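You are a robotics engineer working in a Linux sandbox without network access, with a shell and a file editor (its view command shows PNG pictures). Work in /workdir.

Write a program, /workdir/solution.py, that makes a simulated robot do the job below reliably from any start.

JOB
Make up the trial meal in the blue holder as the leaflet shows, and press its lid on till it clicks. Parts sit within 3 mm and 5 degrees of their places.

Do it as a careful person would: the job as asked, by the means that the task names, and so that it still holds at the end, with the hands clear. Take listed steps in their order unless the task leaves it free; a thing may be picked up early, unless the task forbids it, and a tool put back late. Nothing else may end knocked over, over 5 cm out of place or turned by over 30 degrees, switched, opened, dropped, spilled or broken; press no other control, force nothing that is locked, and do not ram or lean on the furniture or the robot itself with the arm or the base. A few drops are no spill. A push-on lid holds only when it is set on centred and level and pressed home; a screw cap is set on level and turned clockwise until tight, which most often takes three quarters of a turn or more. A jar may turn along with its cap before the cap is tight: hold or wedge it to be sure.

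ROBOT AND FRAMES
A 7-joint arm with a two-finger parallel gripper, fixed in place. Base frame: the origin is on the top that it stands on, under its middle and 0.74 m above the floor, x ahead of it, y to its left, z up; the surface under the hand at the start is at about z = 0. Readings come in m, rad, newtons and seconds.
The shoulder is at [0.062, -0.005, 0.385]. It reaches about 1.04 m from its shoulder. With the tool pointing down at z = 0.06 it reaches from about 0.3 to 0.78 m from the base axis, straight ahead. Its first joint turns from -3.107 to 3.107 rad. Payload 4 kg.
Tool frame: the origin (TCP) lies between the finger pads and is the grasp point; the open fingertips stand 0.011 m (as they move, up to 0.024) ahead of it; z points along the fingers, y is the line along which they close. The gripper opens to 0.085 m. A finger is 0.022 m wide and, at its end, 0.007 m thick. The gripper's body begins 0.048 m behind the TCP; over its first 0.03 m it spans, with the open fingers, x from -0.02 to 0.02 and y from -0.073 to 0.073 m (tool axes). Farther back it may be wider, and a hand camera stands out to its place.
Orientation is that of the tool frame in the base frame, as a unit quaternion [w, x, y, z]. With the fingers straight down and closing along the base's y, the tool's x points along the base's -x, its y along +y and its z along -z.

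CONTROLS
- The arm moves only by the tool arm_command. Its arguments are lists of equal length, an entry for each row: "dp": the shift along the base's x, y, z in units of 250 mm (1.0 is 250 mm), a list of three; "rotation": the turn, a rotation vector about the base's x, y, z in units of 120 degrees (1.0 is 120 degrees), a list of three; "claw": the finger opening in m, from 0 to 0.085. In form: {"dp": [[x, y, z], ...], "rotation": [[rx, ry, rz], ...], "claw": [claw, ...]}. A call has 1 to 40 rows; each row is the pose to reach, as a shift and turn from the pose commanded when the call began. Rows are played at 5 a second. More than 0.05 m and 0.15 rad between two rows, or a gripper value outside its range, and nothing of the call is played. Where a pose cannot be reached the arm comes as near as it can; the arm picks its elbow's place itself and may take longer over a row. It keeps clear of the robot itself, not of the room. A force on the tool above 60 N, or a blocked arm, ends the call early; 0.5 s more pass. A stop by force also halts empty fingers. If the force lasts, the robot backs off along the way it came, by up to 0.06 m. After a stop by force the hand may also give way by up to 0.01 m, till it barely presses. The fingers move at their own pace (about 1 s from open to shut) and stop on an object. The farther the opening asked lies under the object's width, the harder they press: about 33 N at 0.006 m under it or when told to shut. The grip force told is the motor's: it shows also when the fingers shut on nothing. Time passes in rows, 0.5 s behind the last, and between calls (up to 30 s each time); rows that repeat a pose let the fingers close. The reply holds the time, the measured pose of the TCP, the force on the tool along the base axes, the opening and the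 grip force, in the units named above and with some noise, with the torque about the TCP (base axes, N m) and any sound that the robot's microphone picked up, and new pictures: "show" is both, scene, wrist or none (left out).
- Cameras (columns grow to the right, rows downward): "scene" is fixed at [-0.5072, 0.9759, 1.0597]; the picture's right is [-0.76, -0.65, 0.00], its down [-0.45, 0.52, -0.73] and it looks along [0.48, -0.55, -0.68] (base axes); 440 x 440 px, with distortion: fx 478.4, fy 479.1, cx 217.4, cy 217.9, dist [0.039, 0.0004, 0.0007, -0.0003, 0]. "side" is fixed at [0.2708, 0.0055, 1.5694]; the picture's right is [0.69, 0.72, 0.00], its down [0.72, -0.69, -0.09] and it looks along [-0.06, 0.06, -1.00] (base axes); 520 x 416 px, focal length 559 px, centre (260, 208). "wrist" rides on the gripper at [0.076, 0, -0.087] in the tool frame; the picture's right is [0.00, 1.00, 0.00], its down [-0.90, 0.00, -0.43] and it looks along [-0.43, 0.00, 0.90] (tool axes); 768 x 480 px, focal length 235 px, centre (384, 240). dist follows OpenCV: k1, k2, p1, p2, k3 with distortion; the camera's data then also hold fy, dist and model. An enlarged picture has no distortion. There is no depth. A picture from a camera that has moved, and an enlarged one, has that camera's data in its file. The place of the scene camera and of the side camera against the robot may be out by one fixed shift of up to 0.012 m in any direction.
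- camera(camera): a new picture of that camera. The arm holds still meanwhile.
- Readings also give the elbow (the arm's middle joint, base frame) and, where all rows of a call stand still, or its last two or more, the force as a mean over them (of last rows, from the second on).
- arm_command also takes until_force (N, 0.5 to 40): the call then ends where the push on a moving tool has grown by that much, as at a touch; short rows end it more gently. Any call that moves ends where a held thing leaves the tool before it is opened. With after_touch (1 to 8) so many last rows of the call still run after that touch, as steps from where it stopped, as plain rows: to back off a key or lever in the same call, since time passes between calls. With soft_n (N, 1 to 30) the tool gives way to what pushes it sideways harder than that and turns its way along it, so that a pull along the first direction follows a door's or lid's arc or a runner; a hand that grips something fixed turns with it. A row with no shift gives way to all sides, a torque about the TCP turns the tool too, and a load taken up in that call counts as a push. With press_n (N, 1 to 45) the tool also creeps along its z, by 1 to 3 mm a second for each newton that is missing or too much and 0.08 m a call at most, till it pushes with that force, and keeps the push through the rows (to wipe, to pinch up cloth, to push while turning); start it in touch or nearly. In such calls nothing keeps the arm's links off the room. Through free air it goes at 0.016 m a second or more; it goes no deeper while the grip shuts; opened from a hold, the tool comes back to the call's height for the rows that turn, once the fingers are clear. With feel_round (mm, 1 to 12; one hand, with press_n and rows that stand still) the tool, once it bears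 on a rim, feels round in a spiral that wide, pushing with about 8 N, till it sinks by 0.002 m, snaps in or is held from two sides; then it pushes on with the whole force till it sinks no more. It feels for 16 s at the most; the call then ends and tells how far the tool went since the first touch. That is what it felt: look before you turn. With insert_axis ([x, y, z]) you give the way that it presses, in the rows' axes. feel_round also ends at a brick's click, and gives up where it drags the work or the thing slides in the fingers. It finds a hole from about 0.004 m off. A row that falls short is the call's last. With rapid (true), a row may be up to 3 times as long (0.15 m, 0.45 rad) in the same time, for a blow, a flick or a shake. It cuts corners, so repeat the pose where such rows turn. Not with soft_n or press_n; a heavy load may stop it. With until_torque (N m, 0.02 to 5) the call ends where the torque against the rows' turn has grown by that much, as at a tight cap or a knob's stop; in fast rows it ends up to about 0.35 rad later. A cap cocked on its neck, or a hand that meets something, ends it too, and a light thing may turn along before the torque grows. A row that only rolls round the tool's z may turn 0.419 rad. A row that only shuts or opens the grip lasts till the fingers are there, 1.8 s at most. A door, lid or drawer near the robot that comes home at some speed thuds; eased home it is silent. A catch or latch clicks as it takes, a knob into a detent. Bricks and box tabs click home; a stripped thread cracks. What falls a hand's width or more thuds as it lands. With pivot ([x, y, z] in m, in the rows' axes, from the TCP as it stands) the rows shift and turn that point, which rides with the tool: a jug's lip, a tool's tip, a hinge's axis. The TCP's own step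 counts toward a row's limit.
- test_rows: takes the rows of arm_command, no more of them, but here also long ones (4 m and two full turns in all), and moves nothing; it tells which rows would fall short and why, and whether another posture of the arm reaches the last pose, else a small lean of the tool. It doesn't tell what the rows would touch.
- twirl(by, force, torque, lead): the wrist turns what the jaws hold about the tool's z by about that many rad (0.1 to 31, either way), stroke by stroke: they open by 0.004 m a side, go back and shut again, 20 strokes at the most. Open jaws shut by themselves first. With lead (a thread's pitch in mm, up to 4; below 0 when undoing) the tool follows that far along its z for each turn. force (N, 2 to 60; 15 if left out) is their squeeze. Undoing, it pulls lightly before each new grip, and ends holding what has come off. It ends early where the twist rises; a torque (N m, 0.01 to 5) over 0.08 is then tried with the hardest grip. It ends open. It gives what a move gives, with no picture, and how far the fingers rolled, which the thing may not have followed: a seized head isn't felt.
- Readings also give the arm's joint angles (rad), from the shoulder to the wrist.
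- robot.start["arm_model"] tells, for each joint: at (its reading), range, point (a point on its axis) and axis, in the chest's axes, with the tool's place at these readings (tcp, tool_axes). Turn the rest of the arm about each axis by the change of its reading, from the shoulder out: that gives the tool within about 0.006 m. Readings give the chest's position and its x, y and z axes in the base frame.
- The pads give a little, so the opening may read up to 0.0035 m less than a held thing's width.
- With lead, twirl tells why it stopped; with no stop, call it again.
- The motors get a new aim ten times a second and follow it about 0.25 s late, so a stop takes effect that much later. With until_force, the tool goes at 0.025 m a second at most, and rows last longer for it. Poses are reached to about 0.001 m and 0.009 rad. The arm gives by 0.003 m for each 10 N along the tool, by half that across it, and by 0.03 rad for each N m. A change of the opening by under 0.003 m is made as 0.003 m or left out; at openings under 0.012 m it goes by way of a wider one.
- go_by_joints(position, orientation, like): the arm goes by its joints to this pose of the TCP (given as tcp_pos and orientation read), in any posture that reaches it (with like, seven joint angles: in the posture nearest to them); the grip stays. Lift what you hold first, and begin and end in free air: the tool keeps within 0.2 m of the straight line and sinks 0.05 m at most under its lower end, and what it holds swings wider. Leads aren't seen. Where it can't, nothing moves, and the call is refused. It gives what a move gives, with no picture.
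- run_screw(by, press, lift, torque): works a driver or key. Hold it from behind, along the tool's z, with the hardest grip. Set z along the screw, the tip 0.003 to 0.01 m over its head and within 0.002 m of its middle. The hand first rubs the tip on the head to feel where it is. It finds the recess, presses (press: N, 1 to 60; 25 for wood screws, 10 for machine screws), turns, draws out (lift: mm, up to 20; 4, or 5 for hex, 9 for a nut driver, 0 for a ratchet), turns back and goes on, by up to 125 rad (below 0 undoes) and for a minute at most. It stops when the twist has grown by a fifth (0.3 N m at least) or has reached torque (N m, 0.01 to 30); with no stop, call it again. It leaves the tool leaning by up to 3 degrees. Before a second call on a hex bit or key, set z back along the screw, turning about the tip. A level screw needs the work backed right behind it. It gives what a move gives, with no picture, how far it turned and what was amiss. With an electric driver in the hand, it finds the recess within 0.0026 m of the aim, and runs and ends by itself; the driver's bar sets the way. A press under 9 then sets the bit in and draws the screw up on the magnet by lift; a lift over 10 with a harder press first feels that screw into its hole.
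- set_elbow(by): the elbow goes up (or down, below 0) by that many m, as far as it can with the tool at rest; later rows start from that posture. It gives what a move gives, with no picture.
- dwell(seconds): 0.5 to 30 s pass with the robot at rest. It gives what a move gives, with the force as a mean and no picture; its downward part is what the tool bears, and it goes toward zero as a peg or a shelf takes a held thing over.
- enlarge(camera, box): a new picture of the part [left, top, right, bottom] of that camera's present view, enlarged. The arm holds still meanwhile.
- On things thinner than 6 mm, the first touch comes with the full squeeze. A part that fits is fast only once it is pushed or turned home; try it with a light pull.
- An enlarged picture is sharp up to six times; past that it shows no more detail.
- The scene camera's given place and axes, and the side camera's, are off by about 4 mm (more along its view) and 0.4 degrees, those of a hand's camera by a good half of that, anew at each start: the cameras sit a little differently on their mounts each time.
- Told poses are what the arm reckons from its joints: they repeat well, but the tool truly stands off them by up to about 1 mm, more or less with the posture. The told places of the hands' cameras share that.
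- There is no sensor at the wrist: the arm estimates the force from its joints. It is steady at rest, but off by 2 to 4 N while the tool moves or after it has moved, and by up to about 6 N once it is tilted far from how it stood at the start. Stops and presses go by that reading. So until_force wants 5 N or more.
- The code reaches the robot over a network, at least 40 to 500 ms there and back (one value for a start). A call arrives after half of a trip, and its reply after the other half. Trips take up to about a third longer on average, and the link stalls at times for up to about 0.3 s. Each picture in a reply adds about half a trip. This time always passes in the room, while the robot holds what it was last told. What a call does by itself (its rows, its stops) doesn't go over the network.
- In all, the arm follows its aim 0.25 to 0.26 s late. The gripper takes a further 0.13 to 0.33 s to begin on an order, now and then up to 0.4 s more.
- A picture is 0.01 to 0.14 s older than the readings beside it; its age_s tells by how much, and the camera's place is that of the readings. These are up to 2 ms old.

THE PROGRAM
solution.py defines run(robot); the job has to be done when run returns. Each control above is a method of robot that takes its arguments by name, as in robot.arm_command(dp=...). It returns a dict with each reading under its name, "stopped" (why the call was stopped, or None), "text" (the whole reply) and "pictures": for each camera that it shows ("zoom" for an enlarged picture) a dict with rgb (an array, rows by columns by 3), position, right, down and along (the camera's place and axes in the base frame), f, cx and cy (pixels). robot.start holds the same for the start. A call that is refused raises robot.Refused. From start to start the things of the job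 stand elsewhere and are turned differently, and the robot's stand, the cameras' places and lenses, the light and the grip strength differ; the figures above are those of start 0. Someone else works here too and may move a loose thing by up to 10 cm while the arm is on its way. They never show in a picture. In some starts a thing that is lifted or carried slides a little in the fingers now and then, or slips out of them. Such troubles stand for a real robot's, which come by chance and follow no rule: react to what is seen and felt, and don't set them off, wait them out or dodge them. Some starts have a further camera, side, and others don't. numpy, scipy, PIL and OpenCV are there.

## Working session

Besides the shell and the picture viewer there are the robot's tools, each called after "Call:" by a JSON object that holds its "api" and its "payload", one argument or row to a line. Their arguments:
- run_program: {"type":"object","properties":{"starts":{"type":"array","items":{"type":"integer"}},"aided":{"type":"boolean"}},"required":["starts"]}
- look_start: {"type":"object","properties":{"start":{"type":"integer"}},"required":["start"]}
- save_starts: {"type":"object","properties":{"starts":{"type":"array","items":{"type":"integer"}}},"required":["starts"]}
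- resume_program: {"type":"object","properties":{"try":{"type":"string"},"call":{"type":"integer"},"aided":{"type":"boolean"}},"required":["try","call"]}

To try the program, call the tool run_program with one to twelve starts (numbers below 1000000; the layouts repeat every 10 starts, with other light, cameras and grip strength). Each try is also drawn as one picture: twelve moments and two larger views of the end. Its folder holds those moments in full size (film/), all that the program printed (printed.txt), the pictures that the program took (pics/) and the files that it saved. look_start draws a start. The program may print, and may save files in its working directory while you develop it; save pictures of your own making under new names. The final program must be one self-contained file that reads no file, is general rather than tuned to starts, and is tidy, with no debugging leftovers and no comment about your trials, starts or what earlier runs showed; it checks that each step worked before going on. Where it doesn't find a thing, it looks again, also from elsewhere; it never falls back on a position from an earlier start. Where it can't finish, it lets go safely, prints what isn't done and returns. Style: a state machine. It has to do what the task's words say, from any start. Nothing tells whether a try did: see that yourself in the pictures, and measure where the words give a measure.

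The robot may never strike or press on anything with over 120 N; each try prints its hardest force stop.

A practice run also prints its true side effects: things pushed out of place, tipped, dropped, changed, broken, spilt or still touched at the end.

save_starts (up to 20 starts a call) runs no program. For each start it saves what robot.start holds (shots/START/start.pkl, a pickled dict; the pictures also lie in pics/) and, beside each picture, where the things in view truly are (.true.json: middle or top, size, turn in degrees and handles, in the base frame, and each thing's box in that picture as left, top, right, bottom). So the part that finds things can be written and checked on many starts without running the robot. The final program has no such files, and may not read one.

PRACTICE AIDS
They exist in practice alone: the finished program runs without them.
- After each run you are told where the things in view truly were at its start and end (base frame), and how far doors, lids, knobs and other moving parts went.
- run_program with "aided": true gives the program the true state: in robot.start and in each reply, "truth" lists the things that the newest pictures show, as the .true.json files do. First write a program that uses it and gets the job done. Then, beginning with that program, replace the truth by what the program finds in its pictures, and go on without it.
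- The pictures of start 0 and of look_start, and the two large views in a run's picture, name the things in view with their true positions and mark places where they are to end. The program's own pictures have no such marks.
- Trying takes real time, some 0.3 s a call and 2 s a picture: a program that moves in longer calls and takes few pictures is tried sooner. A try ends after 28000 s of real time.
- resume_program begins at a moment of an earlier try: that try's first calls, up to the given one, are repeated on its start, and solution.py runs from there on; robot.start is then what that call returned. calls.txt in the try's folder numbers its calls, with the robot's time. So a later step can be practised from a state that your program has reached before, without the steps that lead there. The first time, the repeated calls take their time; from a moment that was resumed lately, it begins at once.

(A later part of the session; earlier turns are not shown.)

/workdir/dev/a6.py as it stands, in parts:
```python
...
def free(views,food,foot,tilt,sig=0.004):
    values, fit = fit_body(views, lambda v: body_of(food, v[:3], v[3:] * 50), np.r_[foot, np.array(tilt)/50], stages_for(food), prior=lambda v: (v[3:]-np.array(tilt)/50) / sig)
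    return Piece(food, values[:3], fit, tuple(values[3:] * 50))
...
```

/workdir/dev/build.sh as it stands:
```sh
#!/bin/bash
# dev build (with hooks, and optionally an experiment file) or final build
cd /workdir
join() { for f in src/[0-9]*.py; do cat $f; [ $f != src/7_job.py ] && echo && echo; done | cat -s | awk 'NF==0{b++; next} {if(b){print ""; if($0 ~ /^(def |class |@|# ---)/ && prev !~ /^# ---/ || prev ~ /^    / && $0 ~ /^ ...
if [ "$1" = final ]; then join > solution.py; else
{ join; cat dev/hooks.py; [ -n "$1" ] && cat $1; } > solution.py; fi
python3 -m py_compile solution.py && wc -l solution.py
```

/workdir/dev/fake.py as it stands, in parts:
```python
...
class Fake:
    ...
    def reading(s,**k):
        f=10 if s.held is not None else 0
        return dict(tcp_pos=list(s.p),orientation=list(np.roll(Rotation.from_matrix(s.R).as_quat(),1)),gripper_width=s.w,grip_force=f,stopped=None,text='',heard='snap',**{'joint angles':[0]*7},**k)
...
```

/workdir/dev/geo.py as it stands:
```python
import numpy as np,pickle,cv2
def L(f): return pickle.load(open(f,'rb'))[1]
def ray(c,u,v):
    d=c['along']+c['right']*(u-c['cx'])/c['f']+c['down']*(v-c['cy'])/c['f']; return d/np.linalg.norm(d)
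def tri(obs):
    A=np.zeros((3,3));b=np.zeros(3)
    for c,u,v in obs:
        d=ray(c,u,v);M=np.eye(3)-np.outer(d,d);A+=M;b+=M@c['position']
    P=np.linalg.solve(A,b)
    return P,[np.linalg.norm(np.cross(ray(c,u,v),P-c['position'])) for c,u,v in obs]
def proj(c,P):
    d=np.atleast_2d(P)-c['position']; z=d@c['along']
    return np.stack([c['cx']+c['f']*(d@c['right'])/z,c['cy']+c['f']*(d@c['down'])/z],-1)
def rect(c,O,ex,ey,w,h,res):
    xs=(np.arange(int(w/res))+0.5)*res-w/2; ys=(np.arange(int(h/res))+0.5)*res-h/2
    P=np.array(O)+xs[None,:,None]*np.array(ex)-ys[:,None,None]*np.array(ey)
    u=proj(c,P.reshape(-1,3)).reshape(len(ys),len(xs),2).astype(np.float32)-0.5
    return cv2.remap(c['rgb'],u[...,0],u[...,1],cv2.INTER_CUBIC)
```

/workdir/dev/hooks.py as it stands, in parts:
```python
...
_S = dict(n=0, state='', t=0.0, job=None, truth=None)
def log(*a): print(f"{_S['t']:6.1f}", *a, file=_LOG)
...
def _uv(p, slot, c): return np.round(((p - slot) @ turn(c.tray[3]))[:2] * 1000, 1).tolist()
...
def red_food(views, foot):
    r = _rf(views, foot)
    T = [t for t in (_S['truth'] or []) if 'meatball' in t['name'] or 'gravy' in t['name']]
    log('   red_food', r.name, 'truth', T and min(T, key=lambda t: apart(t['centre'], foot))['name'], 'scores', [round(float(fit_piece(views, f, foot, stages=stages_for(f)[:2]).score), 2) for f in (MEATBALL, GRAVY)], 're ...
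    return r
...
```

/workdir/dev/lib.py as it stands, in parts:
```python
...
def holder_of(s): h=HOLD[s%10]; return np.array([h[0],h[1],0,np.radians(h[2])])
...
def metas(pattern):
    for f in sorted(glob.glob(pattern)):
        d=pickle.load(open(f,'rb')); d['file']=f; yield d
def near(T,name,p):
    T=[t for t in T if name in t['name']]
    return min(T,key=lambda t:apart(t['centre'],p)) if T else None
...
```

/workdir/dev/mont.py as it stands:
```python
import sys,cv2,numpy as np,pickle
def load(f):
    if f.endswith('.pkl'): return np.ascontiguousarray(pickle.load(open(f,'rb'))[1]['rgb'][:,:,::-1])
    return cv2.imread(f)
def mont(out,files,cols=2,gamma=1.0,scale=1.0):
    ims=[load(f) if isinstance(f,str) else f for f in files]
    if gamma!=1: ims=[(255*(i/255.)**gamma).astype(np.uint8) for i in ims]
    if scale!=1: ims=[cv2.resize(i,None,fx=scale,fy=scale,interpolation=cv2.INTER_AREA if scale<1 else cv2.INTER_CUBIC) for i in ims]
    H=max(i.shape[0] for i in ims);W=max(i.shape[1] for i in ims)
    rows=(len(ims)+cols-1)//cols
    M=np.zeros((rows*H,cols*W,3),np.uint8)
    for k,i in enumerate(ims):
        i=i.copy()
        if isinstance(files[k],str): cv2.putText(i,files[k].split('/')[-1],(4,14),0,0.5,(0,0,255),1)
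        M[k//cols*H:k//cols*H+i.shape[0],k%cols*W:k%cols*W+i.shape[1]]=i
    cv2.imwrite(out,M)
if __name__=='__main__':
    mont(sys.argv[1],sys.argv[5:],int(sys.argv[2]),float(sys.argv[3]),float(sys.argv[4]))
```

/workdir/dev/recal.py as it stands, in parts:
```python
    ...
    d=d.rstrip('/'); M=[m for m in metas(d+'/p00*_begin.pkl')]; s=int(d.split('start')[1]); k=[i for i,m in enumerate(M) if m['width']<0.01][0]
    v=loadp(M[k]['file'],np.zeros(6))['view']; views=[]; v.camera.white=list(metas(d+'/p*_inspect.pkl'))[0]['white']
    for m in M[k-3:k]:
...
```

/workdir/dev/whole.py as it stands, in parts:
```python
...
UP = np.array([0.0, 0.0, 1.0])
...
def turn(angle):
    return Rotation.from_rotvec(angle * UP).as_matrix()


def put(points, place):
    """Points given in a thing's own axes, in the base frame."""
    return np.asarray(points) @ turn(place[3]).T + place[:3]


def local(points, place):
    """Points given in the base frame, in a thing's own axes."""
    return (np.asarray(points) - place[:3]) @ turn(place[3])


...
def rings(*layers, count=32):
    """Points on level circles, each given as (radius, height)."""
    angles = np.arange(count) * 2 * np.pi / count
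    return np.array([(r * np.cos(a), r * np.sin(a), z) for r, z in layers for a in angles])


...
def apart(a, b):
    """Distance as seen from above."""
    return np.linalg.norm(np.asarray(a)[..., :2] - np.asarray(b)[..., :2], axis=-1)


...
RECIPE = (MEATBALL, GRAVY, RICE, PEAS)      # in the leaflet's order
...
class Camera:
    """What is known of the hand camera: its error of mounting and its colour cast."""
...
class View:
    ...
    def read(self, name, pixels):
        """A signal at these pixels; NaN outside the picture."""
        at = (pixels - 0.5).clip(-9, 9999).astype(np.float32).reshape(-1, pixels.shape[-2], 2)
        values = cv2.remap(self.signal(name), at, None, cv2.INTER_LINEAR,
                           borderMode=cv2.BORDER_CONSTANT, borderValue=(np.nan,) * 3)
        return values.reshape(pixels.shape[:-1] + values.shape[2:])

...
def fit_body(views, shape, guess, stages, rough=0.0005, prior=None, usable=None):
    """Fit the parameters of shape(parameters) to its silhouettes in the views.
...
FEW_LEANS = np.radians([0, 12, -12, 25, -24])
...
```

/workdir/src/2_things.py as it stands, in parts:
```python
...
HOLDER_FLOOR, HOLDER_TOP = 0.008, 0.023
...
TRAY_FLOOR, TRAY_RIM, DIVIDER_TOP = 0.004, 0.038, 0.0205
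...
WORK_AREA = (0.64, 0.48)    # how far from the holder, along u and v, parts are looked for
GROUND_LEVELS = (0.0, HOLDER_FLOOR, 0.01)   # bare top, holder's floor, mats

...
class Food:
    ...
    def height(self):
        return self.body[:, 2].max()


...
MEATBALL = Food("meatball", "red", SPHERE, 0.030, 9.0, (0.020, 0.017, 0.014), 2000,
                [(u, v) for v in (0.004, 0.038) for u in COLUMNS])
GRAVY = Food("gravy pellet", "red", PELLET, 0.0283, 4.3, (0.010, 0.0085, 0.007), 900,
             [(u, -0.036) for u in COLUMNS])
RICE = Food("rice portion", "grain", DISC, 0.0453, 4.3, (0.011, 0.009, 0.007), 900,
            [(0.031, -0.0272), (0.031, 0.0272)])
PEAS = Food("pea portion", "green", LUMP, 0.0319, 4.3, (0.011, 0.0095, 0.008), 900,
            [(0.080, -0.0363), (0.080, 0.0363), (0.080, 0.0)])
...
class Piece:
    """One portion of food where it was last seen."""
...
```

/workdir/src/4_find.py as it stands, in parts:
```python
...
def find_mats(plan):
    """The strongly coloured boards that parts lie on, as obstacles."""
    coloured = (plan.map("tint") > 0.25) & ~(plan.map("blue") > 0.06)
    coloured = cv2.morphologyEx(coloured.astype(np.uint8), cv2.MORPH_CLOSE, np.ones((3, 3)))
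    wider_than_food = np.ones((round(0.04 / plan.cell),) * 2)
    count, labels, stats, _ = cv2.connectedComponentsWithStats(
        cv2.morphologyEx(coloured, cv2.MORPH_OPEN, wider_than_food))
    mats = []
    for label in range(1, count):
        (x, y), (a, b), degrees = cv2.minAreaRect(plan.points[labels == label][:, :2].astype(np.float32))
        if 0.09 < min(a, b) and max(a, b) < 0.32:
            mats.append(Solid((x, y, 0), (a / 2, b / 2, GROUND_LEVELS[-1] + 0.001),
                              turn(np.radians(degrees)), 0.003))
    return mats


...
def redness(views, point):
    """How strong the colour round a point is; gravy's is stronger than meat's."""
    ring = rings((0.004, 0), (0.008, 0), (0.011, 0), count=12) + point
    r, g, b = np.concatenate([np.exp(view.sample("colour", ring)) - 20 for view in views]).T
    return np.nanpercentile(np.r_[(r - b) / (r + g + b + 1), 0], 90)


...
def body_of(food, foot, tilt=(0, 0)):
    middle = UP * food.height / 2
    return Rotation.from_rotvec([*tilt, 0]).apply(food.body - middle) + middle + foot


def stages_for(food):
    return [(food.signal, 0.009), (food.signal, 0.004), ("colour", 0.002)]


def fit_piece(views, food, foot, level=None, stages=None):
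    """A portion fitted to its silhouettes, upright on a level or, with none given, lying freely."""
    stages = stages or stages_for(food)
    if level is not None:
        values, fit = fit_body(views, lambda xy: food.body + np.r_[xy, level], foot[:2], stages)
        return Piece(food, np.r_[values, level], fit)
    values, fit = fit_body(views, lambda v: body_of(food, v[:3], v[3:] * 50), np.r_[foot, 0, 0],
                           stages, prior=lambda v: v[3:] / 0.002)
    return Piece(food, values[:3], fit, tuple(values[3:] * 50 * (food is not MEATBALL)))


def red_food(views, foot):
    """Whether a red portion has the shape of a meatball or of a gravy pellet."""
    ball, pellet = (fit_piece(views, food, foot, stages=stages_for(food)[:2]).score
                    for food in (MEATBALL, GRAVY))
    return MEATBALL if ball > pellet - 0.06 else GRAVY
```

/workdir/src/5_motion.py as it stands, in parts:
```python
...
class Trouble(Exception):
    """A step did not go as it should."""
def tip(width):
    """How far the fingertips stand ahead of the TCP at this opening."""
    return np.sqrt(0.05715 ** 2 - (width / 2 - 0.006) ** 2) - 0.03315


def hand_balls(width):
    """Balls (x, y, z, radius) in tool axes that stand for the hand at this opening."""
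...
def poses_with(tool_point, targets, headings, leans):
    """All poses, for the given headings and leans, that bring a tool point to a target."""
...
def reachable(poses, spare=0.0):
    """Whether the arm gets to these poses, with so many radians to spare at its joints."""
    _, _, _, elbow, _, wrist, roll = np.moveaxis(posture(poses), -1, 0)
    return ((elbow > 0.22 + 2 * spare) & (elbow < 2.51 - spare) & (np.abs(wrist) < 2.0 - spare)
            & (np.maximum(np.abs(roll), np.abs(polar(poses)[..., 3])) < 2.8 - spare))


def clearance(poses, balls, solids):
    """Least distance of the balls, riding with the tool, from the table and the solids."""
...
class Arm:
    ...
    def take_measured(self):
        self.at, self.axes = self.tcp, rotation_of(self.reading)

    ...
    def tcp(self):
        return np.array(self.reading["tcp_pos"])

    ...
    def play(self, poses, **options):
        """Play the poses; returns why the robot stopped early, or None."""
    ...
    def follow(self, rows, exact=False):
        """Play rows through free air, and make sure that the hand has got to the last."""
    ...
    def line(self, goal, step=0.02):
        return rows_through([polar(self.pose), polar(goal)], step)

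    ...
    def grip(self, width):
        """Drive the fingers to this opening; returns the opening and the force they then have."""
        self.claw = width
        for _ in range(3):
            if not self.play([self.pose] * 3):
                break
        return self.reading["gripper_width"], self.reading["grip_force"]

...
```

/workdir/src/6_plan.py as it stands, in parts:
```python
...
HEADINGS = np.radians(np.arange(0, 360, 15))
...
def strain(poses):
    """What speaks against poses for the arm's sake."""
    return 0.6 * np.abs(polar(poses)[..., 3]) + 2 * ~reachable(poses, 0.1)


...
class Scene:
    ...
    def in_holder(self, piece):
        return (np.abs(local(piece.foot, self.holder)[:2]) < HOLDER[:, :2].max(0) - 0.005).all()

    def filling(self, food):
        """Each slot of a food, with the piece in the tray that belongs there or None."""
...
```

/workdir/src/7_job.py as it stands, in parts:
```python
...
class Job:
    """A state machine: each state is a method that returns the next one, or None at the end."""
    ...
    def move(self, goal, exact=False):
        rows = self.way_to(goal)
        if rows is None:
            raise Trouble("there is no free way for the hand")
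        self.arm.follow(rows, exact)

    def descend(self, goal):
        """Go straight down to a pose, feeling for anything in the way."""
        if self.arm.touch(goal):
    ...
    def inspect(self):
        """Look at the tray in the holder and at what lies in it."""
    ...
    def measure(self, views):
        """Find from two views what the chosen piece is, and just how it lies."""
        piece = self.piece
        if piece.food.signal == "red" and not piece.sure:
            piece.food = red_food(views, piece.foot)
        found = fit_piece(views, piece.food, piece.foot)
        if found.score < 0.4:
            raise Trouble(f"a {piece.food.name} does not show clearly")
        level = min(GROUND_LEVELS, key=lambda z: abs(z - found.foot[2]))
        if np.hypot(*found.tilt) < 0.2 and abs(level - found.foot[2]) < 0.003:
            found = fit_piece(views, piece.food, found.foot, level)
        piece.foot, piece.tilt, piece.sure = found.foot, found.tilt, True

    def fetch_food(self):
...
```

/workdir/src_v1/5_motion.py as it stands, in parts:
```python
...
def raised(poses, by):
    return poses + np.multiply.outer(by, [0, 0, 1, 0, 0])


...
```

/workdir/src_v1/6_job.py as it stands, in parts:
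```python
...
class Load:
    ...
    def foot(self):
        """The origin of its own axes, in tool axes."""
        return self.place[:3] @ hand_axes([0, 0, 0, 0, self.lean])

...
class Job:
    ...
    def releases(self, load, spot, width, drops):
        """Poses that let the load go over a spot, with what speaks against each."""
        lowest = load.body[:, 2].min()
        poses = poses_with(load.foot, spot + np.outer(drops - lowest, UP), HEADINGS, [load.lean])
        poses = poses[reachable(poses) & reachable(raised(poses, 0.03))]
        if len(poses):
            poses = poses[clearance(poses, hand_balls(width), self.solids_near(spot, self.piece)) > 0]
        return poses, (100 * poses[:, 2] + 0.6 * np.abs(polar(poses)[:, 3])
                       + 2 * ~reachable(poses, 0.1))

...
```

```bash
cd /workdir; ls runs/016_start41 | grep -v "^p0" ; cat runs/016_start41/printed.txt | tail -n 5; for d in runs/0{10,13,14,15}_start*; do [ -f $d/log.txt ] && echo $d $(grep -o "w 0.0[2-4][0-9]* [0-9.]*" $d/log.txt | awk '$2>0.026 && $3>1{k=($2>0.04?"rice":($2>0.0305?"pea":"red")); if($3>m[k])m[k]=$3} END{for(k in m) printf "%s %s ",k,m[k]}'); done; grep -n "squeeze\|dent" src_v1/*.py | head
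```

```text
calls.txt
film
film.png
log.txt
pics
printed.txt
solution.py
fetch_food: there is no room for the fingers at a meatball
fetch_food: stopped in row 5: the held thing left the tool; the commanded pose is now the measured one
fetch_food: stopped in row 6: the held thing left the tool; the commanded pose is now the measured one
press_lid: the lid does not click
Not done: a meatball lies 3.4 mm off its place
runs/013_start30
runs/014_start30 pea 16.2 red 16.5 rice 4.0
runs/014_start31 pea 9.2 red 23.1 rice 4.9
runs/015_start32 red 22.4 rice 5.5
runs/015_start33 red 10.5 pea 10.4 rice 3.3
runs/015_start34 pea 20.2 red 20.6 rice 5.5
runs/015_start35 red 15.9
runs/015_start36 pea 18.6 red 17.8
runs/015_start37 red 25.7
runs/015_start38 red 21.3 pea 21.0
runs/015_start39 pea 4.7 red 19.5 rice 5.7
src_v1/2_things.py:24:    hold: float         # finger opening that holds it without a dent
```

```bash
cd /workdir; cat > dev/final.py <<'E'
from lib import *
# true end state of aided runs, in the tray's frame
for d in sys.argv[1:]:
    M=[m for m in metas(d+'/p*_inspect.pkl')]+[m for m in metas(d+'/p*_check_lid.pkl')]; T=M[-1]['truth']; s=int(d.rstrip('/').split('start')[1]); h=holder_of(s)
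    tr=next(t for t in T if 'tray' in t['name']); fr=np.r_[tr['centre'][:2],0,h[3]]; out=[]; worst=0
    for f in RECIPE:
        for k,sl in enumerate(f.slots):
            t=near(T,f.name,put((*sl,0),fr))
            if t is None: out.append(f'{f.name[0]}{k} --'); continue
            e=(local(np.array(t['centre']),fr)[:2]-sl)*1000; worst=max(worst,np.hypot(*e)); out.append(f"{f.name[0]}{k}({e[0]:.1f},{e[1]:.1f})"+(f"t{t['tilt']}" if t['tilt']>1 else '')+('!!' if np.hypot(*e)>2.5 else ''))
    print(s,'tray',(local(fr[:3],h)[:2]*1000).round(1),f'worst {worst:.1f}',' '.join(out))
E
python3 dev/final.py runs/016*
```

```text
40 tray [ 1. -0.] worst 3.0 m0(1.3,0.0) m1(0.7,-1.0) m2(1.0,0.0) m3(0.3,0.0) m4(-0.3,-1.0) m5(1.0,-1.0) g0(1.3,0.0) g1(0.7,-0.0) g2(1.0,0.0) r0(-0.0,-1.8) r1(1.0,-1.2) p0(0.0,-1.7) p1(0.0,0.7) p2(0.0,-3.0)!!
41 tray [ 0.6 -1. ] worst 3.2 m0(1.7,0.2) m1(0.9,0.9) m2(0.2,-0.5) m3(1.0,-1.9) m4(0.9,0.9) m5(-0.5,1.6) g0(1.7,0.6) g1(0.1,2.1) g2(1.6,2.8)!! r0(0.8,2.5)!! r1(1.5,2.5)!! p0(-0.1,0.2) p1(-0.8,0.5) p2(-1.5,0.7)
```

```bash
cd /workdir; python3 - <<'E'
def sub(f,a,b):
    s=open(f).read(); assert s.count(a)==1,(f,a,s.count(a)); open(f,'w').write(s.replace(a,b))
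P='src/6_plan.py'; J='src/7_job.py'; T='src/2_things.py'; F='src/4_find.py'; M='src/5_motion.py'
s=open(F).read(); s=s[:s.index('def fit_piece(')]+'''def fit_piece(views, food, foot, level=None, stages=None):
    """An upright portion fitted to its silhouettes, on a level or, with none given, at any height."""
    fixed = [] if level is None else [level]
    values, fit = fit_body(views, lambda free: food.body + np.r_[free, fixed],
                           foot[:3 - len(fixed)], stages or stages_for(food))
    return Piece(food, np.r_[values, fixed], fit)


def fit_tilted(views, food, foot):
    """The best fit of a portion that lies askew, as on the edge of a mat."""
    pieces = []
    for tilt in rings((0.4, 0), count=6)[:, :2] / 50:
        values, fit = fit_body(views, lambda free: body_of(food, free[:3], free[3:] * 50),
                               np.r_[foot, tilt], stages_for(food),
                               prior=lambda free: (free[3:] - tilt) / 0.004)
        pieces.append(Piece(food, values[:3], fit, tuple(values[3:] * 50)))
    return max(pieces, key=lambda piece: piece.score)


def red_food(views, foot):
    """Whether a red portion has the shape and colour of a meatball or of a gravy pellet."""
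    ball, pellet = fit_piece(views, MEATBALL, foot), fit_tilted(views, GRAVY, foot)
    brown = 3 * (0.36 - redness(views, ball.middle))
    return MEATBALL if ball.score + brown > pellet.score - 0.06 else GRAVY

'''
open(F,'w').write(s)
sub(J,"""        found = fit_piece(views, piece.food, piece.foot)
        if found.score < 0.4:
            raise Trouble(f"a {piece.food.name} does not show clearly")
        level = min(GROUND_LEVELS, key=lambda z: abs(z - found.foot[2]))
        if np.hypot(*found.tilt) < 0.2 and abs(level - found.foot[2]) < 0.003:
            found = fit_piece(views, piece.food, found.foot, level)
        piece.foot, piece.tilt, piece.sure = found.foot, found.tilt, True
""","""        free = fit_piece(views, piece.food, piece.foot)
        levels = [HOLDER_FLOOR + TRAY_FLOOR * self.seated] if self.scene.in_holder(free) else [0, MAT_TOP]
        level = min(levels, key=lambda z: abs(z - free.foot[2]))
        found = fit_piece(views, piece.food, free.foot, level)
        askew = free if piece.food is MEATBALL else fit_tilted(views, piece.food, free.foot)
        if askew.score > found.score + 0.15 or abs(level - free.foot[2]) > 0.005:
            found = askew if np.hypot(*askew.tilt) > 0.15 else free
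        if found.score < 0.4:
            raise Trouble(f"a {piece.food.name} does not show clearly")
        piece.foot, piece.tilt, piece.sure = found.foot, found.tilt, True
""")
sub(T,"GROUND_LEVELS = (0.0, HOLDER_FLOOR, 0.01)   # bare top, holder's floor, mats","MAT_TOP = 0.01")
sub(F,"GROUND_LEVELS[-1] + 0.001","MAT_TOP + 0.001")
sub(J,"""        self.arm.follow(rows, exact)
""","""        self.arm.follow(rows, exact)
        if self.load is not None and not self.arm.holds:
            raise Trouble("the hand has lost what it held")
""")
s=open('dev/hooks.py').read()
s=s.replace("'scores', [round(float(fit_piece(views, f, foot, stages=stages_for(f)[:2]).score), 2) for f in (MEATBALL, GRAVY)]","'scores', round(fit_piece(views, MEATBALL, foot).score, 2), round(fit_tilted(views, GRAVY, foot).score, 2)")
s+='''

def resumed(robot, meta):
    """A job in the state of an earlier try (for experiments)."""
    Camera.__init__ = lambda self, start: None
    j = Job(robot); c = j.scene; _S['job'] = j
    j.camera.shift, j.camera.error, j.camera.white = (np.array(meta[k]) for k in ('shift', 'error', 'white'))
    j.camera.white = j.camera.white.astype(np.float32)
    c.holder, c.tray, c.lid, c.leaflet = (None if meta[k] is None else np.array(meta[k]) for k in ('holder', 'tray', 'lid', 'leaflet'))
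    j.seated = True; j.arm.claw = meta['width']
    return j
'''
open('dev/hooks.py','w').write(s)
E
cat > dev/meta.py <<'E'
import sys,pickle,numpy as np
m=pickle.load(open(sys.argv[1],'rb'))
print('META =',{k:(None if m[k] is None else np.round(m[k],6).tolist()) for k in ('shift','error','white','holder','tray','lid','leaflet','width')})
E
ls runs/016_start40/p061*; tail -n 32 runs/016_start40/calls.txt | head -n 10 | cut -c1-150
{ python3 dev/meta.py runs/016_start40/p0615_inspect.pkl; cat <<'E'

def _run(robot):
    j = resumed(robot, META); c = j.scene; arm = j.arm
    j.inspect()
    for f in (MEATBALL, GRAVY):
        for p in c.inside:
            if p.food.signal == 'red': p.food = GRAVY if local(p.foot, c.tray)[1] < -0.015 else MEATBALL
    j.inspect()
    arm.grip(0.0)
    H = turn(c.tray[3])
    trials = [(PEAS, 2, (0, 2.5), 'pos', 1.0), (PEAS, 2, (0, -2.5), 'pos', 1.8), (PEAS, 2, (0, 2.5), 'press', 4),
              (GRAVY, 2, (0, 2.5), 'pos', 1.0), (GRAVY, 2, (-2, -2), 'press', 4),
              (RICE, 0, (0, 2.5), 'pos', 1.0), (RICE, 0, (-1.5, -1.5), 'press', 4),
              (MEATBALL, 5, (-3, 0), 'pos', 1.0), (MEATBALL, 5, (3, 0), 'pos', 1.8), (MEATBALL, 5, (0, -4), 'press', 4), (MEATBALL, 5, (0, 4), 'press', 6)]
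    for food, k, d, mode, amount in trials:
        slot, p = c.filling(food)[k]; before = p.foot.copy(); d = H @ np.r_[d, 0] / 1000
        poses = poses_with((0, 0, tip(0.0)), p.foot + UP * food.height, c.holder[3] + HEADINGS[::6], [0])
        poses = poses[reachable(poses)]
        pose = poses[(strain(poses) - 1000 * clearance(raised(poses, -0.002), hand_balls(0.0), c.near(p.foot, p)).clip(None, 0.004)).argmin()]
        j.move(raised(pose, 0.03)); arm.follow(arm.line(raised(pose, 0.004)))
        g = raised(pose, 0.004); errs = []
        for _ in range(4):
            e = g[:3] - arm.tcp; errs.append(np.round(e * 1000, 1).tolist())
            arm.play([np.r_[arm.at + e, g[3:]]] * 2)
        log('SETTLE', errs, np.round((g[:3] - arm.tcp) * 1000, 1))
        arm.take_measured()
        if mode == 'pos':
            low = raised(pose, -amount / 1000)
            arm.play([raised(pose, 0.002), pose, low, low])
            arm.play([low + np.r_[d * s, 0, 0] for s in (0.2, 0.4, 0.6, 0.8, 1, 1, 1)])
        else:
            arm.play([raised(pose, 0.002), raised(pose, 0.0005)])
            low = arm.pose
            arm.play([low] * 5 + [low + np.r_[d * s, 0, 0] for s in (0.2, 0.4, 0.6, 0.8, 1, 1, 1)], press_n=amount)
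        z = arm.tcp[2] - pose[2]; F = arm.reading['wrist_force']; moved = (arm.tcp - pose[:3]) @ H
        arm.take_measured(); arm.play([raised(arm.pose, z) for z in (0.001, 0.003, 0.008, 0.016, 0.03)])
        j.inspect(); q = c.filling(food)[k][1]
        t = min((t for t in _S['truth'] if food.name in t['name']), key=lambda t: apart(t['centre'], q.foot))
        log('TRIAL', food.name, mode, amount, 'asked', np.round(d @ H * 1000, 1)[:2], 'hand', np.round(moved * 1000, 1), 'F', F, 'piece', np.round((q.foot - before) @ H * 1000, 1)[:2], 'tilt', t['tilt'], t['centre'])
E
} > dev/e1.py; dev/build.sh dev/e1.py
```

```text
runs/016_start40/p0610_place_food.pkl
runs/016_start40/p0610_place_food.png
runs/016_start40/p0615_inspect.pkl
runs/016_start40/p0615_inspect.png
runs/016_start40/p0617_fetch_lid.pkl
runs/016_start40/p0617_fetch_lid.png
runs/016_start40/p0619_fetch_lid.pkl
runs/016_start40/p0619_fetch_lid.png
608 1133.6 s arm_command
609 1135.0 s arm_command
610 1135.1 s enlarge
611 1137.2 s arm_command
612 1138.4 s arm_command
613 1140.0 s arm_command
614 1144.2 s arm_command
615 1144.3 s enlarge
616 1149.2 s arm_command
617 1149.3 s enlarge
1793 solution.py
```

Call:
{"api": "resume_program", "payload": {
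  "try": "016_start40",
  "call": 614,
  "aided": true
}}

```text
start 40: the program ran to its end; ended at 1150 s after 5 calls; force stops 0; side effects: none; picture: runs/017_start40/film.png
truly, at the start (base frame, m): four-part tray middle [0.199, 0.423, 0.019], turned 1.0 degrees; frozen meatball middle [0.106, 0.678, 0.025], turned 57.0 degrees; frozen meatball middle [0.127, 0.619, 0.025], turned 115.0 degrees; frozen meatball middle [0.354, 0.442, 0.015], turned -57.0 degrees; frozen meatball middle [0.418, 0.423, 0.015], turned 11.0 degrees; frozen meatball middle [0.011, 0.453, 0.015], turned 4.0 degrees; frozen meatball middle [0.509, 0.543, 0.015], turned -48.0 degrees; gravy pellet middle [0.472, -0.136, 0.01], turned -159.0 degrees; gravy pellet middle [0.43, -0.189, 0.01], turned 180.0 degrees; gravy pellet middle [0.313, -0.138, 0.02], turned 14.0 degrees; rice portion middle [0.341, -0.268, 0.02], turned -29.0 degrees; rice portion middle [0.057, -0.2, 0.012], turned -4.0 degrees; pea portion middle [0.173, -0.313, 0.011], turned 148.0 degrees; pea portion middle [0.455, -0.242, 0.011], turned -39.0 degrees; pea portion middle [0.222, -0.198, 0.021], turned 121.0 degrees; clear lid middle [0.3, -0.02, 0.013], turned 0.0 degrees
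truly, at the end (base frame, m): four-part tray middle [0.24, 0.2, 0.027], turned -90.0 degrees; frozen meatball middle [0.243, 0.216, 0.027], turned 9.0 degrees; frozen meatball middle [0.244, 0.249, 0.027], turned 86.0 degrees; frozen meatball middle [0.277, 0.216, 0.027], turned -114.0 degrees; frozen meatball middle [0.278, 0.283, 0.027], turned -37.0 degrees; frozen meatball middle [0.278, 0.249, 0.027], turned -84.0 degrees; frozen meatball middle [0.244, 0.282, 0.027], turned -4.0 degrees; gravy pellet middle [0.204, 0.249, 0.022], turned -144.0 degrees; gravy pellet middle [0.204, 0.216, 0.022], turned -136.0 degrees; gravy pellet middle [0.204, 0.282, 0.022], turned 42.0 degrees; rice portion middle [0.266, 0.169, 0.024], turned 15.0 degrees; rice portion middle [0.211, 0.169, 0.024], turned 85.0 degrees; pea portion middle [0.277, 0.12, 0.023], turned -39.0 degrees; pea portion middle [0.238, 0.12, 0.023], turned 68.0 degrees; pea portion middle [0.202, 0.12, 0.023], turned -113.0 degrees; clear lid middle [0.3, -0.02, 0.013], turned 0.0 degrees
Traceback (most recent call last):
  File "solution.py", line 1740, in run
    try: _run(_Spy(robot))
         ~~~~^^^^^^^^^^^^^
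  File "solution.py", line 1773, in _run
    pose = poses[(strain(poses) - 1000 * clearance(raised(poses, -0.002), hand_balls(0.0), c.near(p.foot, p)).clip(None, 0.004)).argmin()]
                                         ~~~~~~~~~^^^^^^^^^^^^^^^^^^^^^^^^^^^^^^^^^^^^^^^^^^^^^^^^^^^^^^^^^^^
  File "solution.py", line 779, in clearance
    lowest = gaps.reshape(-1, len(balls)).min(0)
ValueError: zero-size array to reduction operation minimum which has no identity
```

```bash
cd /workdir; sed -i 's/lowest = gaps.reshape(-1, len(balls)).min(0)/lowest = gaps.reshape(-1, len(balls)).min(0, initial=np.inf)/' src/5_motion.py
python3 - <<'E'
s=open('/workdir/dev/e1.py').read()
s=s.replace("poses = poses_with((0, 0, tip(0.0)), p.foot + UP * food.height, c.holder[3] + HEADINGS[::6], [0])","poses = np.concatenate([poses_with((0.0096 * np.sign(l), 0, tip(0.0)), p.foot + UP * food.height, c.holder[3] + HEADINGS[::6], [l]) for l in FEW_LEANS])")
s=s.replace("poses = poses[reachable(poses)]","poses = poses[reachable(poses) & reachable(raised(poses, 0.03))]").replace("(strain(poses) - 1000","(strain(poses) + 10 * np.abs(poses[:, 4]) - 1000").replace("'tilt', t['tilt']","'lean', round(pose[4], 2), 'tilt', t['tilt']")
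open('/workdir/dev/e1.py','w').write(s)
E
dev/build.sh dev/e1.py
```

```text
1793 solution.py
```

Call:
{"api": "resume_program", "payload": {
  "try": "016_start40",
  "call": 614,
  "aided": true
}}

```text
start 40: the program ran to its end; ended at 1355 s after 137 calls; force stops 0; side effects: none; picture: runs/018_start40/film.png
truly, at the start (base frame, m): four-part tray middle [0.199, 0.423, 0.019], turned 1.0 degrees; frozen meatball middle [0.106, 0.678, 0.025], turned 57.0 degrees; frozen meatball middle [0.127, 0.619, 0.025], turned 115.0 degrees; frozen meatball middle [0.354, 0.442, 0.015], turned -57.0 degrees; frozen meatball middle [0.418, 0.423, 0.015], turned 11.0 degrees; frozen meatball middle [0.011, 0.453, 0.015], turned 4.0 degrees; frozen meatball middle [0.509, 0.543, 0.015], turned -48.0 degrees; gravy pellet middle [0.472, -0.136, 0.01], turned -159.0 degrees; gravy pellet middle [0.43, -0.189, 0.01], turned 180.0 degrees; gravy pellet middle [0.313, -0.138, 0.02], turned 14.0 degrees; rice portion middle [0.341, -0.268, 0.02], turned -29.0 degrees; rice portion middle [0.057, -0.2, 0.012], turned -4.0 degrees; pea portion middle [0.173, -0.313, 0.011], turned 148.0 degrees; pea portion middle [0.455, -0.242, 0.011], turned -39.0 degrees; pea portion middle [0.222, -0.198, 0.021], turned 121.0 degrees; clear lid middle [0.3, -0.02, 0.013], turned 0.0 degrees
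truly, at the end (base frame, m): four-part tray middle [0.24, 0.201, 0.027], turned -90.0 degrees; frozen meatball middle [0.243, 0.216, 0.027], turned 9.0 degrees; frozen meatball middle [0.244, 0.249, 0.027], turned 86.0 degrees; frozen meatball middle [0.277, 0.217, 0.027], turned -114.0 degrees; frozen meatball middle [0.278, 0.283, 0.027], turned -37.0 degrees; frozen meatball middle [0.275, 0.249, 0.027], turned -84.0 degrees; frozen meatball middle [0.244, 0.282, 0.027], turned -4.0 degrees; gravy pellet middle [0.204, 0.25, 0.022], turned -144.0 degrees; gravy pellet middle [0.204, 0.216, 0.022], turned -136.0 degrees; gravy pellet middle [0.205, 0.282, 0.022], turned 42.0 degrees; rice portion middle [0.267, 0.169, 0.024], turned 15.0 degrees; rice portion middle [0.213, 0.169, 0.024], turned 85.0 degrees; pea portion middle [0.277, 0.121, 0.023], turned -39.0 degrees; pea portion middle [0.238, 0.12, 0.023], turned 68.0 degrees; pea portion middle [0.202, 0.12, 0.023], turned -113.0 degrees; clear lid middle [0.3, -0.02, 0.013], turned 0.0 degrees
```

```bash
cd /workdir; grep "SETTLE\|TRIAL\|Error\|TROUBLE" runs/018_start40/log.txt | cut -c1-220; grep inside runs/018_start40/log.txt | sed -n '2p;$p'
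```

```text
1162.3 SETTLE [[0.1, 0.1, 0.4], [-0.1, 0.0, 0.3], [0.0, 0.0, -0.6], [0.1, 0.1, 0.3]] [0.1 0.1 0.2]
1170.8 TRIAL pea portion pos 1.0 asked [0.  2.5] hand [-0.5  1.5  0.1] F [-1.2, -0.1, 2.8] piece [0.3 2.4] lean 0.44 tilt 0 [0.24, 0.12, 0.023]
1181.3 SETTLE [[0.6, -0.1, -0.2], [-0.2, 0.2, -0.2], [-0.1, 0.2, -0.2], [-0.4, -0.8, 0.8]] [-0.4  0.2 -0.3]
1188.6 TRIAL pea portion pos 1.8 asked [-0.  -2.5] hand [ 0.1 -1.8 -0.2] F [1.9, 0.4, 3.7] piece [-0.1 -1.9] lean 0.44 tilt 0 [0.238, 0.12, 0.023]
1199.0 SETTLE [[-0.1, -0.2, 0.8], [0.0, -0.2, -0.4], [0.0, -0.2, -0.3], [0.0, -0.2, -0.4]] [0.1 0.9 0.9]
1206.8 TRIAL pea portion press 4 asked [0.  2.5] hand [-0.3  0.4 -0.5] F [-0.2, -1.9, 5.7] piece [0.4 0.1] lean 0.44 tilt 0 [0.238, 0.12, 0.023]
1217.1 SETTLE [[0.1, -0.3, -0.4], [-0.0, -0.4, -0.6], [-0.0, 0.5, 0.5], [-0.0, 0.4, 0.5]] [-0.2 -0.5 -0.4]
1224.1 TRIAL gravy pellet pos 1.0 asked [0.  2.5] hand [ 0.2  2.1 -0.4] F [-1.7, 0.3, 3.9] piece [0.6 2.6] lean 0.0 tilt 0 [0.206, 0.249, 0.021]
1232.2 SETTLE [[-0.8, 0.2, 0.8], [0.2, -0.2, -0.2], [0.2, -0.2, -0.1], [0.2, -0.2, -0.1]] [-0.7  0.1 -0.2]
1239.8 TRIAL gravy pellet press 4 asked [-2. -2.] hand [-1.4 -1.9 -0.6] F [0.8, -1.0, 5.4] piece [-1.3 -1.9] lean 0.0 tilt 0 [0.204, 0.25, 0.022]
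1249.7 SETTLE [[0.1, -0.5, 1.8], [0.5, -0.2, 0.4], [-0.0, 0.2, -0.1], [-0.0, 0.2, -0.1]] [-0.   0.2 -0.1]
1258.6 TRIAL rice portion pos 1.0 asked [0.  2.5] hand [-0.3  1.9 -0.5] F [-1.7, -0.4, 4.2] piece [0.  2.6] lean 0.21 tilt 0 [0.214, 0.169, 0.024]
1271.1 SETTLE [[-0.1, 0.4, 0.3], [-0.2, 0.3, 0.1], [-0.5, -1.0, -0.0], [-0.2, 0.3, 0.2]] [ 0.3  0.1 -0.3]
1280.5 TRIAL rice portion press 4 asked [-1.5 -1.5] hand [-0.4 -1.7 -0.7] F [0.3, -1.3, 5.3] piece [-0.3 -1.4] lean 0.21 tilt 0 [0.213, 0.169, 0.024]
1293.5 SETTLE [[-0.3, -0.5, 1.3], [0.3, -0.2, -0.3], [0.3, 0.0, -0.1], [0.3, -0.1, -0.2]] [0.1 0.1 1. ]
1302.0 TRIAL meatball pos 1.0 asked [-3. -0.] hand [-2.1  0.4  0.2] F [-0.9, -2.9, 3.6] piece [ 0.2 -0.6] lean 0.0 tilt 0 [0.277, 0.25, 0.027]
1310.1 SETTLE [[0.1, -0.5, 1.0], [-0.5, -0.4, -0.0], [-0.1, 0.4, 0.1], [-0.1, 0.4, 0.1]] [ 0.7 -0.8  0.2]
1319.7 TRIAL meatball pos 1.8 asked [3. 0.] hand [1.7 0.5 0.3] F [-0.8, 2.0, 4.9] piece [0.8 0.5] lean 0.0 tilt 0 [0.277, 0.249, 0.027]
1327.9 SETTLE [[0.0, -0.9, 0.4], [0.3, 0.1, 0.2], [0.2, 0.1, -0.6], [-0.9, 0.2, 0.5]] [ 0.2  0.2 -0.7]
1335.5 TRIAL meatball press 4 asked [-0. -4.] hand [-0.3 -3.5  0.5] F [1.5, -0.7, 3.2] piece [-0.  -3.7] lean 0.0 tilt 0 [0.274, 0.249, 0.027]
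1345.3 SETTLE [[0.8, -0.2, 1.8], [-0.0, 0.2, -0.3], [-0.0, 0.3, -0.3], [-0.4, -0.6, -0.3]] [0.2 0.5 0.8]
1354.7 TRIAL meatball press 6 asked [0. 4.] hand [-0.5  2.6  0.6] F [-3.4, -0.1, 6.2] piece [-0.5  0.8] lean 0.0 tilt 0 [0.275, 0.249, 0.027]
1147.5  inside 14 m0[-0.3, -0.0] m1[-0.6, -1.1] m2[0.3, -0.6] m3[-1.0, 0.3] m4[-0.5, 0.1] m5[-0.4, 0.2] g0[1.0, 1.2] g1[-0.2, -0.3] g2[-0.2, -0.3] r0[0.0, -1.2] r1[0.5, -0.3] p0[-0.2, -0.7] p1[-0.7, 0.9] p2[-0.6, -2.4]
1354.7  inside 14 m0[-0.6, -0.2] m1[-0.8, -1.1] m2[-0.1, -0.7] m3[-1.3, -0.1] m4[-0.9, -0.3] m5[-0.1, -3.0] g0[0.2, 0.3] g1[-0.4, -0.4] g2[-1.1, -0.1] r0[0.0, -0.0] r1[0.2, -0.4] p0[-0.7, -0.7] p1[-1.0, 0.9] p2[-0.2, -1.7]
```

```bash
cd /workdir; cat > dev/d3.py <<'E'
from lib import *
from collections import Counter
for d in sorted(glob.glob('runs/01[45]_start3?')):
    T=[m for m in metas(d+'/p*.pkl') if m['truth'] and 'inspect' in m['file'] or 'check' in m['file']]
    if T: print(d[-2:],sorted({(t['tilt'],t['centre'][2]) for m in T for t in m['truth'] if 'meatball' in t['name'] and t['centre'][2]>0.0255}))
E
python3 dev/d3.py
{ python3 dev/meta.py runs/016_start40/p0615_inspect.pkl; cat <<'E'

def _run(robot):
    j = resumed(robot, META); c = j.scene; arm = j.arm
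    j.inspect()
    for p in c.inside:
        if p.food.signal == 'red': p.food = GRAVY if local(p.foot, c.tray)[1] < -0.015 else MEATBALL
    j.inspect()
    arm.grip(0.0)
    H = turn(c.tray[3]); food, k = MEATBALL, 5
    trials = [('top', 0.001, 6, 180), ('top', 0.001, 6, 0), ('top', 0.002, 6, 180), ('top', 0.002, 6, 0), ('top', 0.0015, 9, 180), ('top', 0.0015, 9, 0),
              ('face', 0.0025, 2.5, 180), ('face', 0.0025, 2.5, 0), ('face', 0.0025, 2.5, 0), ('face', 0.0025, 2.5, 180), ('face', 0.0025, 2.5, 90),
              ('edge', 0.005, 2.5, 180), ('edge', 0.005, 2.5, 0), ('edge', 0.005, 2.5, 0), ('edge', 0.005, 2.5, 180), ('edge', 0.005, 2.5, 90)]
    for mode, bite, way, deg in trials:
        slot, p = c.filling(food)[k]; before = [q.foot.copy() for _, q in c.filling(food)]
        b = c.tray[3] + np.radians(deg); ahead = turn(b)[:, 0]; r = np.sqrt(0.015 ** 2 - (0.015 - bite) ** 2) * (mode != 'top')
        at = p.foot + UP * (0.030 - bite) - r * ahead
        if mode == 'top': poses = poses_with((0, 0, tip(0.0)), at, [b, b + np.pi], [0])
        if mode == 'face': poses = np.r_[poses_with((0, 0.0065, tip(0.0)), at, [b + np.pi / 2], [0]), poses_with((0, -0.0065, tip(0.0)), at, [b - np.pi / 2], [0])]
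        if mode == 'edge': poses = np.r_[poses_with((0.0096, 0, tip(0.0)), at, [b], [0.35]), poses_with((-0.0096, 0, tip(0.0)), at, [b + np.pi], [-0.35])]
        poses = poses[reachable(poses) & reachable(raised(poses, 0.03))]
        if len(poses) == 0: log('TRIAL unreachable'); continue
        pose = poses[strain(poses).argmin()]; sh = np.r_[ahead, 0, 0] / 1000; back = 0 if mode == 'top' else 0.7
        room = clearance(pose - back * sh, hand_balls(0.0), c.near(p.foot, p))
        j.move(raised(pose, 0.03)); arm.follow(arm.line(raised(pose - back * sh, 0.008)), True)
        arm.play([raised(pose - back * sh, z) for z in (0.005, 0.002, 0.001, 0, 0)]); F0 = arm.reading['wrist_force']
        arm.play([pose + sh * s for s in list(np.linspace(-back, way, 7)) + [way] * 2])
        F = arm.reading['wrist_force']; moved = (arm.tcp - pose[:3]) @ turn(b)
        arm.play([raised(arm.pose, z) for z in (0.001, 0.003, 0.008, 0.016, 0.03)])
        j.inspect(); after = [q.foot for _, q in c.filling(food)]; dd = (np.array(after) - before) @ turn(b) * 1000
        t = min((t for t in _S['truth'] if food.name in t['name']), key=lambda t: apart(t['centre'], after[k]))
        log('TRIAL', mode, bite, 'way', way, deg, 'room', round(room * 1000, 1), 'hand', np.round(moved * 1000, 1), 'F', F0, F, 'piece', np.round(dd[k, :2], 1), 'others', np.abs(dd[:k, :2]).max().round(1), 'tilt', t['tilt'], 'now', _uv(after[k], slot, c))
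E
} > dev/e2.py; dev/build.sh dev/e2.py
```

```text
30 [(0, 0.027), (7, 0.028), (8, 0.028)]
31 [(0, 0.027), (1, 0.027), (2, 0.027), (3, 0.027)]
32 [(0, 0.027), (7, 0.028)]
33 [(0, 0.027), (1, 0.027)]
34 [(0, 0.027), (1, 0.027), (2, 0.027), (13, 0.028)]
35 [(0, 0.027), (10, 0.054), (44, 0.028), (45, 0.027), (45, 0.05), (102, 0.026)]
36 [(0, 0.027), (0, 0.057), (1, 0.027)]
37 [(0, 0.027)]
38 [(0, 0.027), (10, 0.028), (11, 0.028), (27, 0.036), (105, 0.026), (105, 0.027)]
39 [(0, 0.027)]
1785 solution.py
```

Call:
{"api": "resume_program", "payload": {
  "try": "016_start40",
  "call": 614,
  "aided": true
}}

```text
start 40: the program ran to its end; ended at 1418 s after 142 calls; force stops 0; side effects: none; picture: runs/019_start40/film.png
truly, at the start (base frame, m): four-part tray middle [0.199, 0.423, 0.019], turned 1.0 degrees; frozen meatball middle [0.106, 0.678, 0.025], turned 57.0 degrees; frozen meatball middle [0.127, 0.619, 0.025], turned 115.0 degrees; frozen meatball middle [0.354, 0.442, 0.015], turned -57.0 degrees; frozen meatball middle [0.418, 0.423, 0.015], turned 11.0 degrees; frozen meatball middle [0.011, 0.453, 0.015], turned 4.0 degrees; frozen meatball middle [0.509, 0.543, 0.015], turned -48.0 degrees; gravy pellet middle [0.472, -0.136, 0.01], turned -159.0 degrees; gravy pellet middle [0.43, -0.189, 0.01], turned 180.0 degrees; gravy pellet middle [0.313, -0.138, 0.02], turned 14.0 degrees; rice portion middle [0.341, -0.268, 0.02], turned -29.0 degrees; rice portion middle [0.057, -0.2, 0.012], turned -4.0 degrees; pea portion middle [0.173, -0.313, 0.011], turned 148.0 degrees; pea portion middle [0.455, -0.242, 0.011], turned -39.0 degrees; pea portion middle [0.222, -0.198, 0.021], turned 121.0 degrees; clear lid middle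 [0.3, -0.02, 0.013], turned 0.0 degrees
truly, at the end (base frame, m): four-part tray middle [0.241, 0.201, 0.027], turned -90.0 degrees; frozen meatball middle [0.244, 0.216, 0.027], turned 9.0 degrees; frozen meatball middle [0.245, 0.249, 0.027], turned 86.0 degrees; frozen meatball middle [0.279, 0.217, 0.027], turned -114.0 degrees; frozen meatball middle [0.279, 0.285, 0.027], turned -38.0 degrees; frozen meatball middle [0.28, 0.251, 0.027], turned -82.0 degrees; frozen meatball middle [0.245, 0.283, 0.027], turned -3.0 degrees; gravy pellet middle [0.205, 0.249, 0.022], turned -144.0 degrees; gravy pellet middle [0.205, 0.216, 0.022], turned -136.0 degrees; gravy pellet middle [0.206, 0.282, 0.022], turned 42.0 degrees; rice portion middle [0.268, 0.169, 0.024], turned 15.0 degrees; rice portion middle [0.213, 0.169, 0.024], turned 85.0 degrees; pea portion middle [0.278, 0.121, 0.023], turned -39.0 degrees; pea portion middle [0.239, 0.12, 0.023], turned 68.0 degrees; pea portion middle [0.204, 0.121, 0.023], turned -113.0 degrees; clear lid middle [0.3, -0.02, 0.013], turned 0.0 degrees
```

```bash
cd /workdir; grep "TRIAL\|Error\|TROUBLE" runs/019_start40/log.txt | cut -c1-220; grep inside runs/019_start40/log.txt | sed -n '2p;$p'
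```

```text
1164.7 TRIAL top 0.001 way 6 180 room 3.3 hand [ 5.2 -0.6  1. ] F [0.1, -0.4, 3.4] [1.0, -2.1, 3.0] piece [4.1 0.4] others 0.6 tilt 0 now [-4.5, -0.2]
1184.4 TRIAL top 0.001 way 6 0 room 3.5 hand [ 4.4 -0.2  2.3] F [-0.1, -0.4, 4.0] [0.1, 2.4, 6.7] piece [0.5 0.6] others 0.4 tilt 0 now [-3.9, 0.4]
1199.7 TRIAL top 0.002 way 6 180 room 2.5 hand [ 4.6 -0.2  3.1] F [-0.7, -2.0, 6.6] [0.0, -4.2, 9.7] piece [1.5 0.6] others 2.0 tilt 0 now [-5.6, -0.3]
1215.0 TRIAL top 0.002 way 6 0 room 2.9 hand [4.4 0.3 2.2] F [-0.9, -0.2, 5.8] [-0.6, 3.0, 5.5] piece [3.  0.3] others 0.9 tilt 0 now [-2.3, 0.0]
1232.6 TRIAL top 0.0015 way 9 180 room 3.0 hand [ 8.6 -0.3  1.6] F [0.4, -0.1, 3.4] [-0.7, -2.9, 4.2] piece [ 3.9 -0.4] others 1.1 tilt 0 now [-6.5, 0.5]
1253.2 TRIAL top 0.0015 way 9 0 room 2.8 hand [7.2 0.2 3.1] F [-1.4, -0.8, 6.2] [-0.7, 2.2, 7.7] piece [ 1.6 -0. ] others 0.9 tilt 0 now [-4.6, 0.5]
1271.3 TRIAL face 0.0025 way 2.5 180 room 3.5 hand [ 2.  -0.4  0.4] F [-0.6, 0.3, 0.6] [-0.3, -0.9, 1.8] piece [ 0.9 -0.3] others 0.7 tilt 0 now [-5.8, 0.7]
1288.8 TRIAL face 0.0025 way 2.5 0 room -2.0 hand [3.1 0.7 0.3] F [0.0, -0.4, 1.5] [0.2, 1.1, 0.8] piece [ 2.6 -0.3] others 0.3 tilt 0 now [-2.9, 0.6]
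1303.2 TRIAL face 0.0025 way 2.5 0 room -0.6 hand [ 1.6 -0.6  0.3] F [0.0, -0.6, 0.8] [-0.8, 1.3, 1.4] piece [0.9 0.2] others 0.6 tilt 0 now [-2.1, 0.8]
1315.1 TRIAL face 0.0025 way 2.5 180 room 1.7 hand [ 3.3 -0.3  0.7] F [-0.5, 0.0, 1.3] [-0.6, -1.0, 0.7] piece [ 1.5 -0. ] others 0.1 tilt 0 now [-3.4, 0.7]
1330.4 TRIAL face 0.0025 way 2.5 90 room 1.6 hand [1.6 0.7 0.5] F [-1.6, 0.7, 0.8] [-2.4, -1.1, -0.8] piece [0.7 0.2] others 1.1 tilt 0 now [-3.7, 1.4]
1348.9 TRIAL edge 0.005 way 2.5 180 room 0.5 hand [ 1.1 -0.3  1.1] F [0.7, -2.2, 5.1] [-1.0, -3.8, 4.9] piece [ 2.4 -0.6] others 0.6 tilt 0 now [-6.2, 1.9]
1364.2 TRIAL edge 0.005 way 2.5 0 room -0.7 hand [1.9 0.2 0.9] F [0.4, 0.6, 5.2] [0.0, 0.8, 4.4] piece [3.8 0.2] others 0.7 tilt 0 now [-2.3, 2.1]
1379.5 TRIAL edge 0.005 way 2.5 0 room -0.3 hand [1.6 0.1 0.6] F [-1.3, 1.1, 5.9] [-0.6, 1.4, 4.8] piece [ 3.8 -0.1] others 0.4 tilt 0 now [1.3, 2.0]
1397.4 TRIAL edge 0.005 way 2.5 180 room -0.2 hand [1.9 0.3 1.4] F [-0.2, -0.6, 4.9] [0.9, -1.4, 3.0] piece [3.  0.5] others 0.6 tilt 0 now [-1.8, 1.6]
1417.8 TRIAL edge 0.005 way 2.5 90 room 1.3 hand [ 1.  -0.3  1.4] F [0.7, 0.5, 4.1] [-2.5, 1.5, 4.4] piece [0.5 0. ] others 1.1 tilt 0 now [-1.7, 2.1]
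1147.6  inside 14 m0[-0.3, -0.1] m1[-0.6, -1.1] m2[0.3, -0.6] m3[-1.1, 0.3] m4[-0.5, 0.1] m5[-0.4, 0.2] g0[0.9, 1.1] g1[-0.2, -0.3] g2[-0.2, -0.3] r0[0.0, -1.2] r1[0.5, -0.3] p0[-0.2, -0.7] p1[-0.7, 0.9] p2[-0.6, -2.4]
1417.8  inside 14 m0[0.1, 0.5] m1[-0.0, -0.4] m2[0.7, 0.0] m3[-1.9, 0.8] m4[-0.3, 0.9] m5[-1.3, 1.7] g0[1.0, 1.3] g1[0.3, 0.3] g2[0.3, 0.3] r0[0.5, -0.6] r1[0.7, 0.2] p0[-0.1, -0.1] p1[-0.2, 1.2] p2[0.0, -1.4]
```

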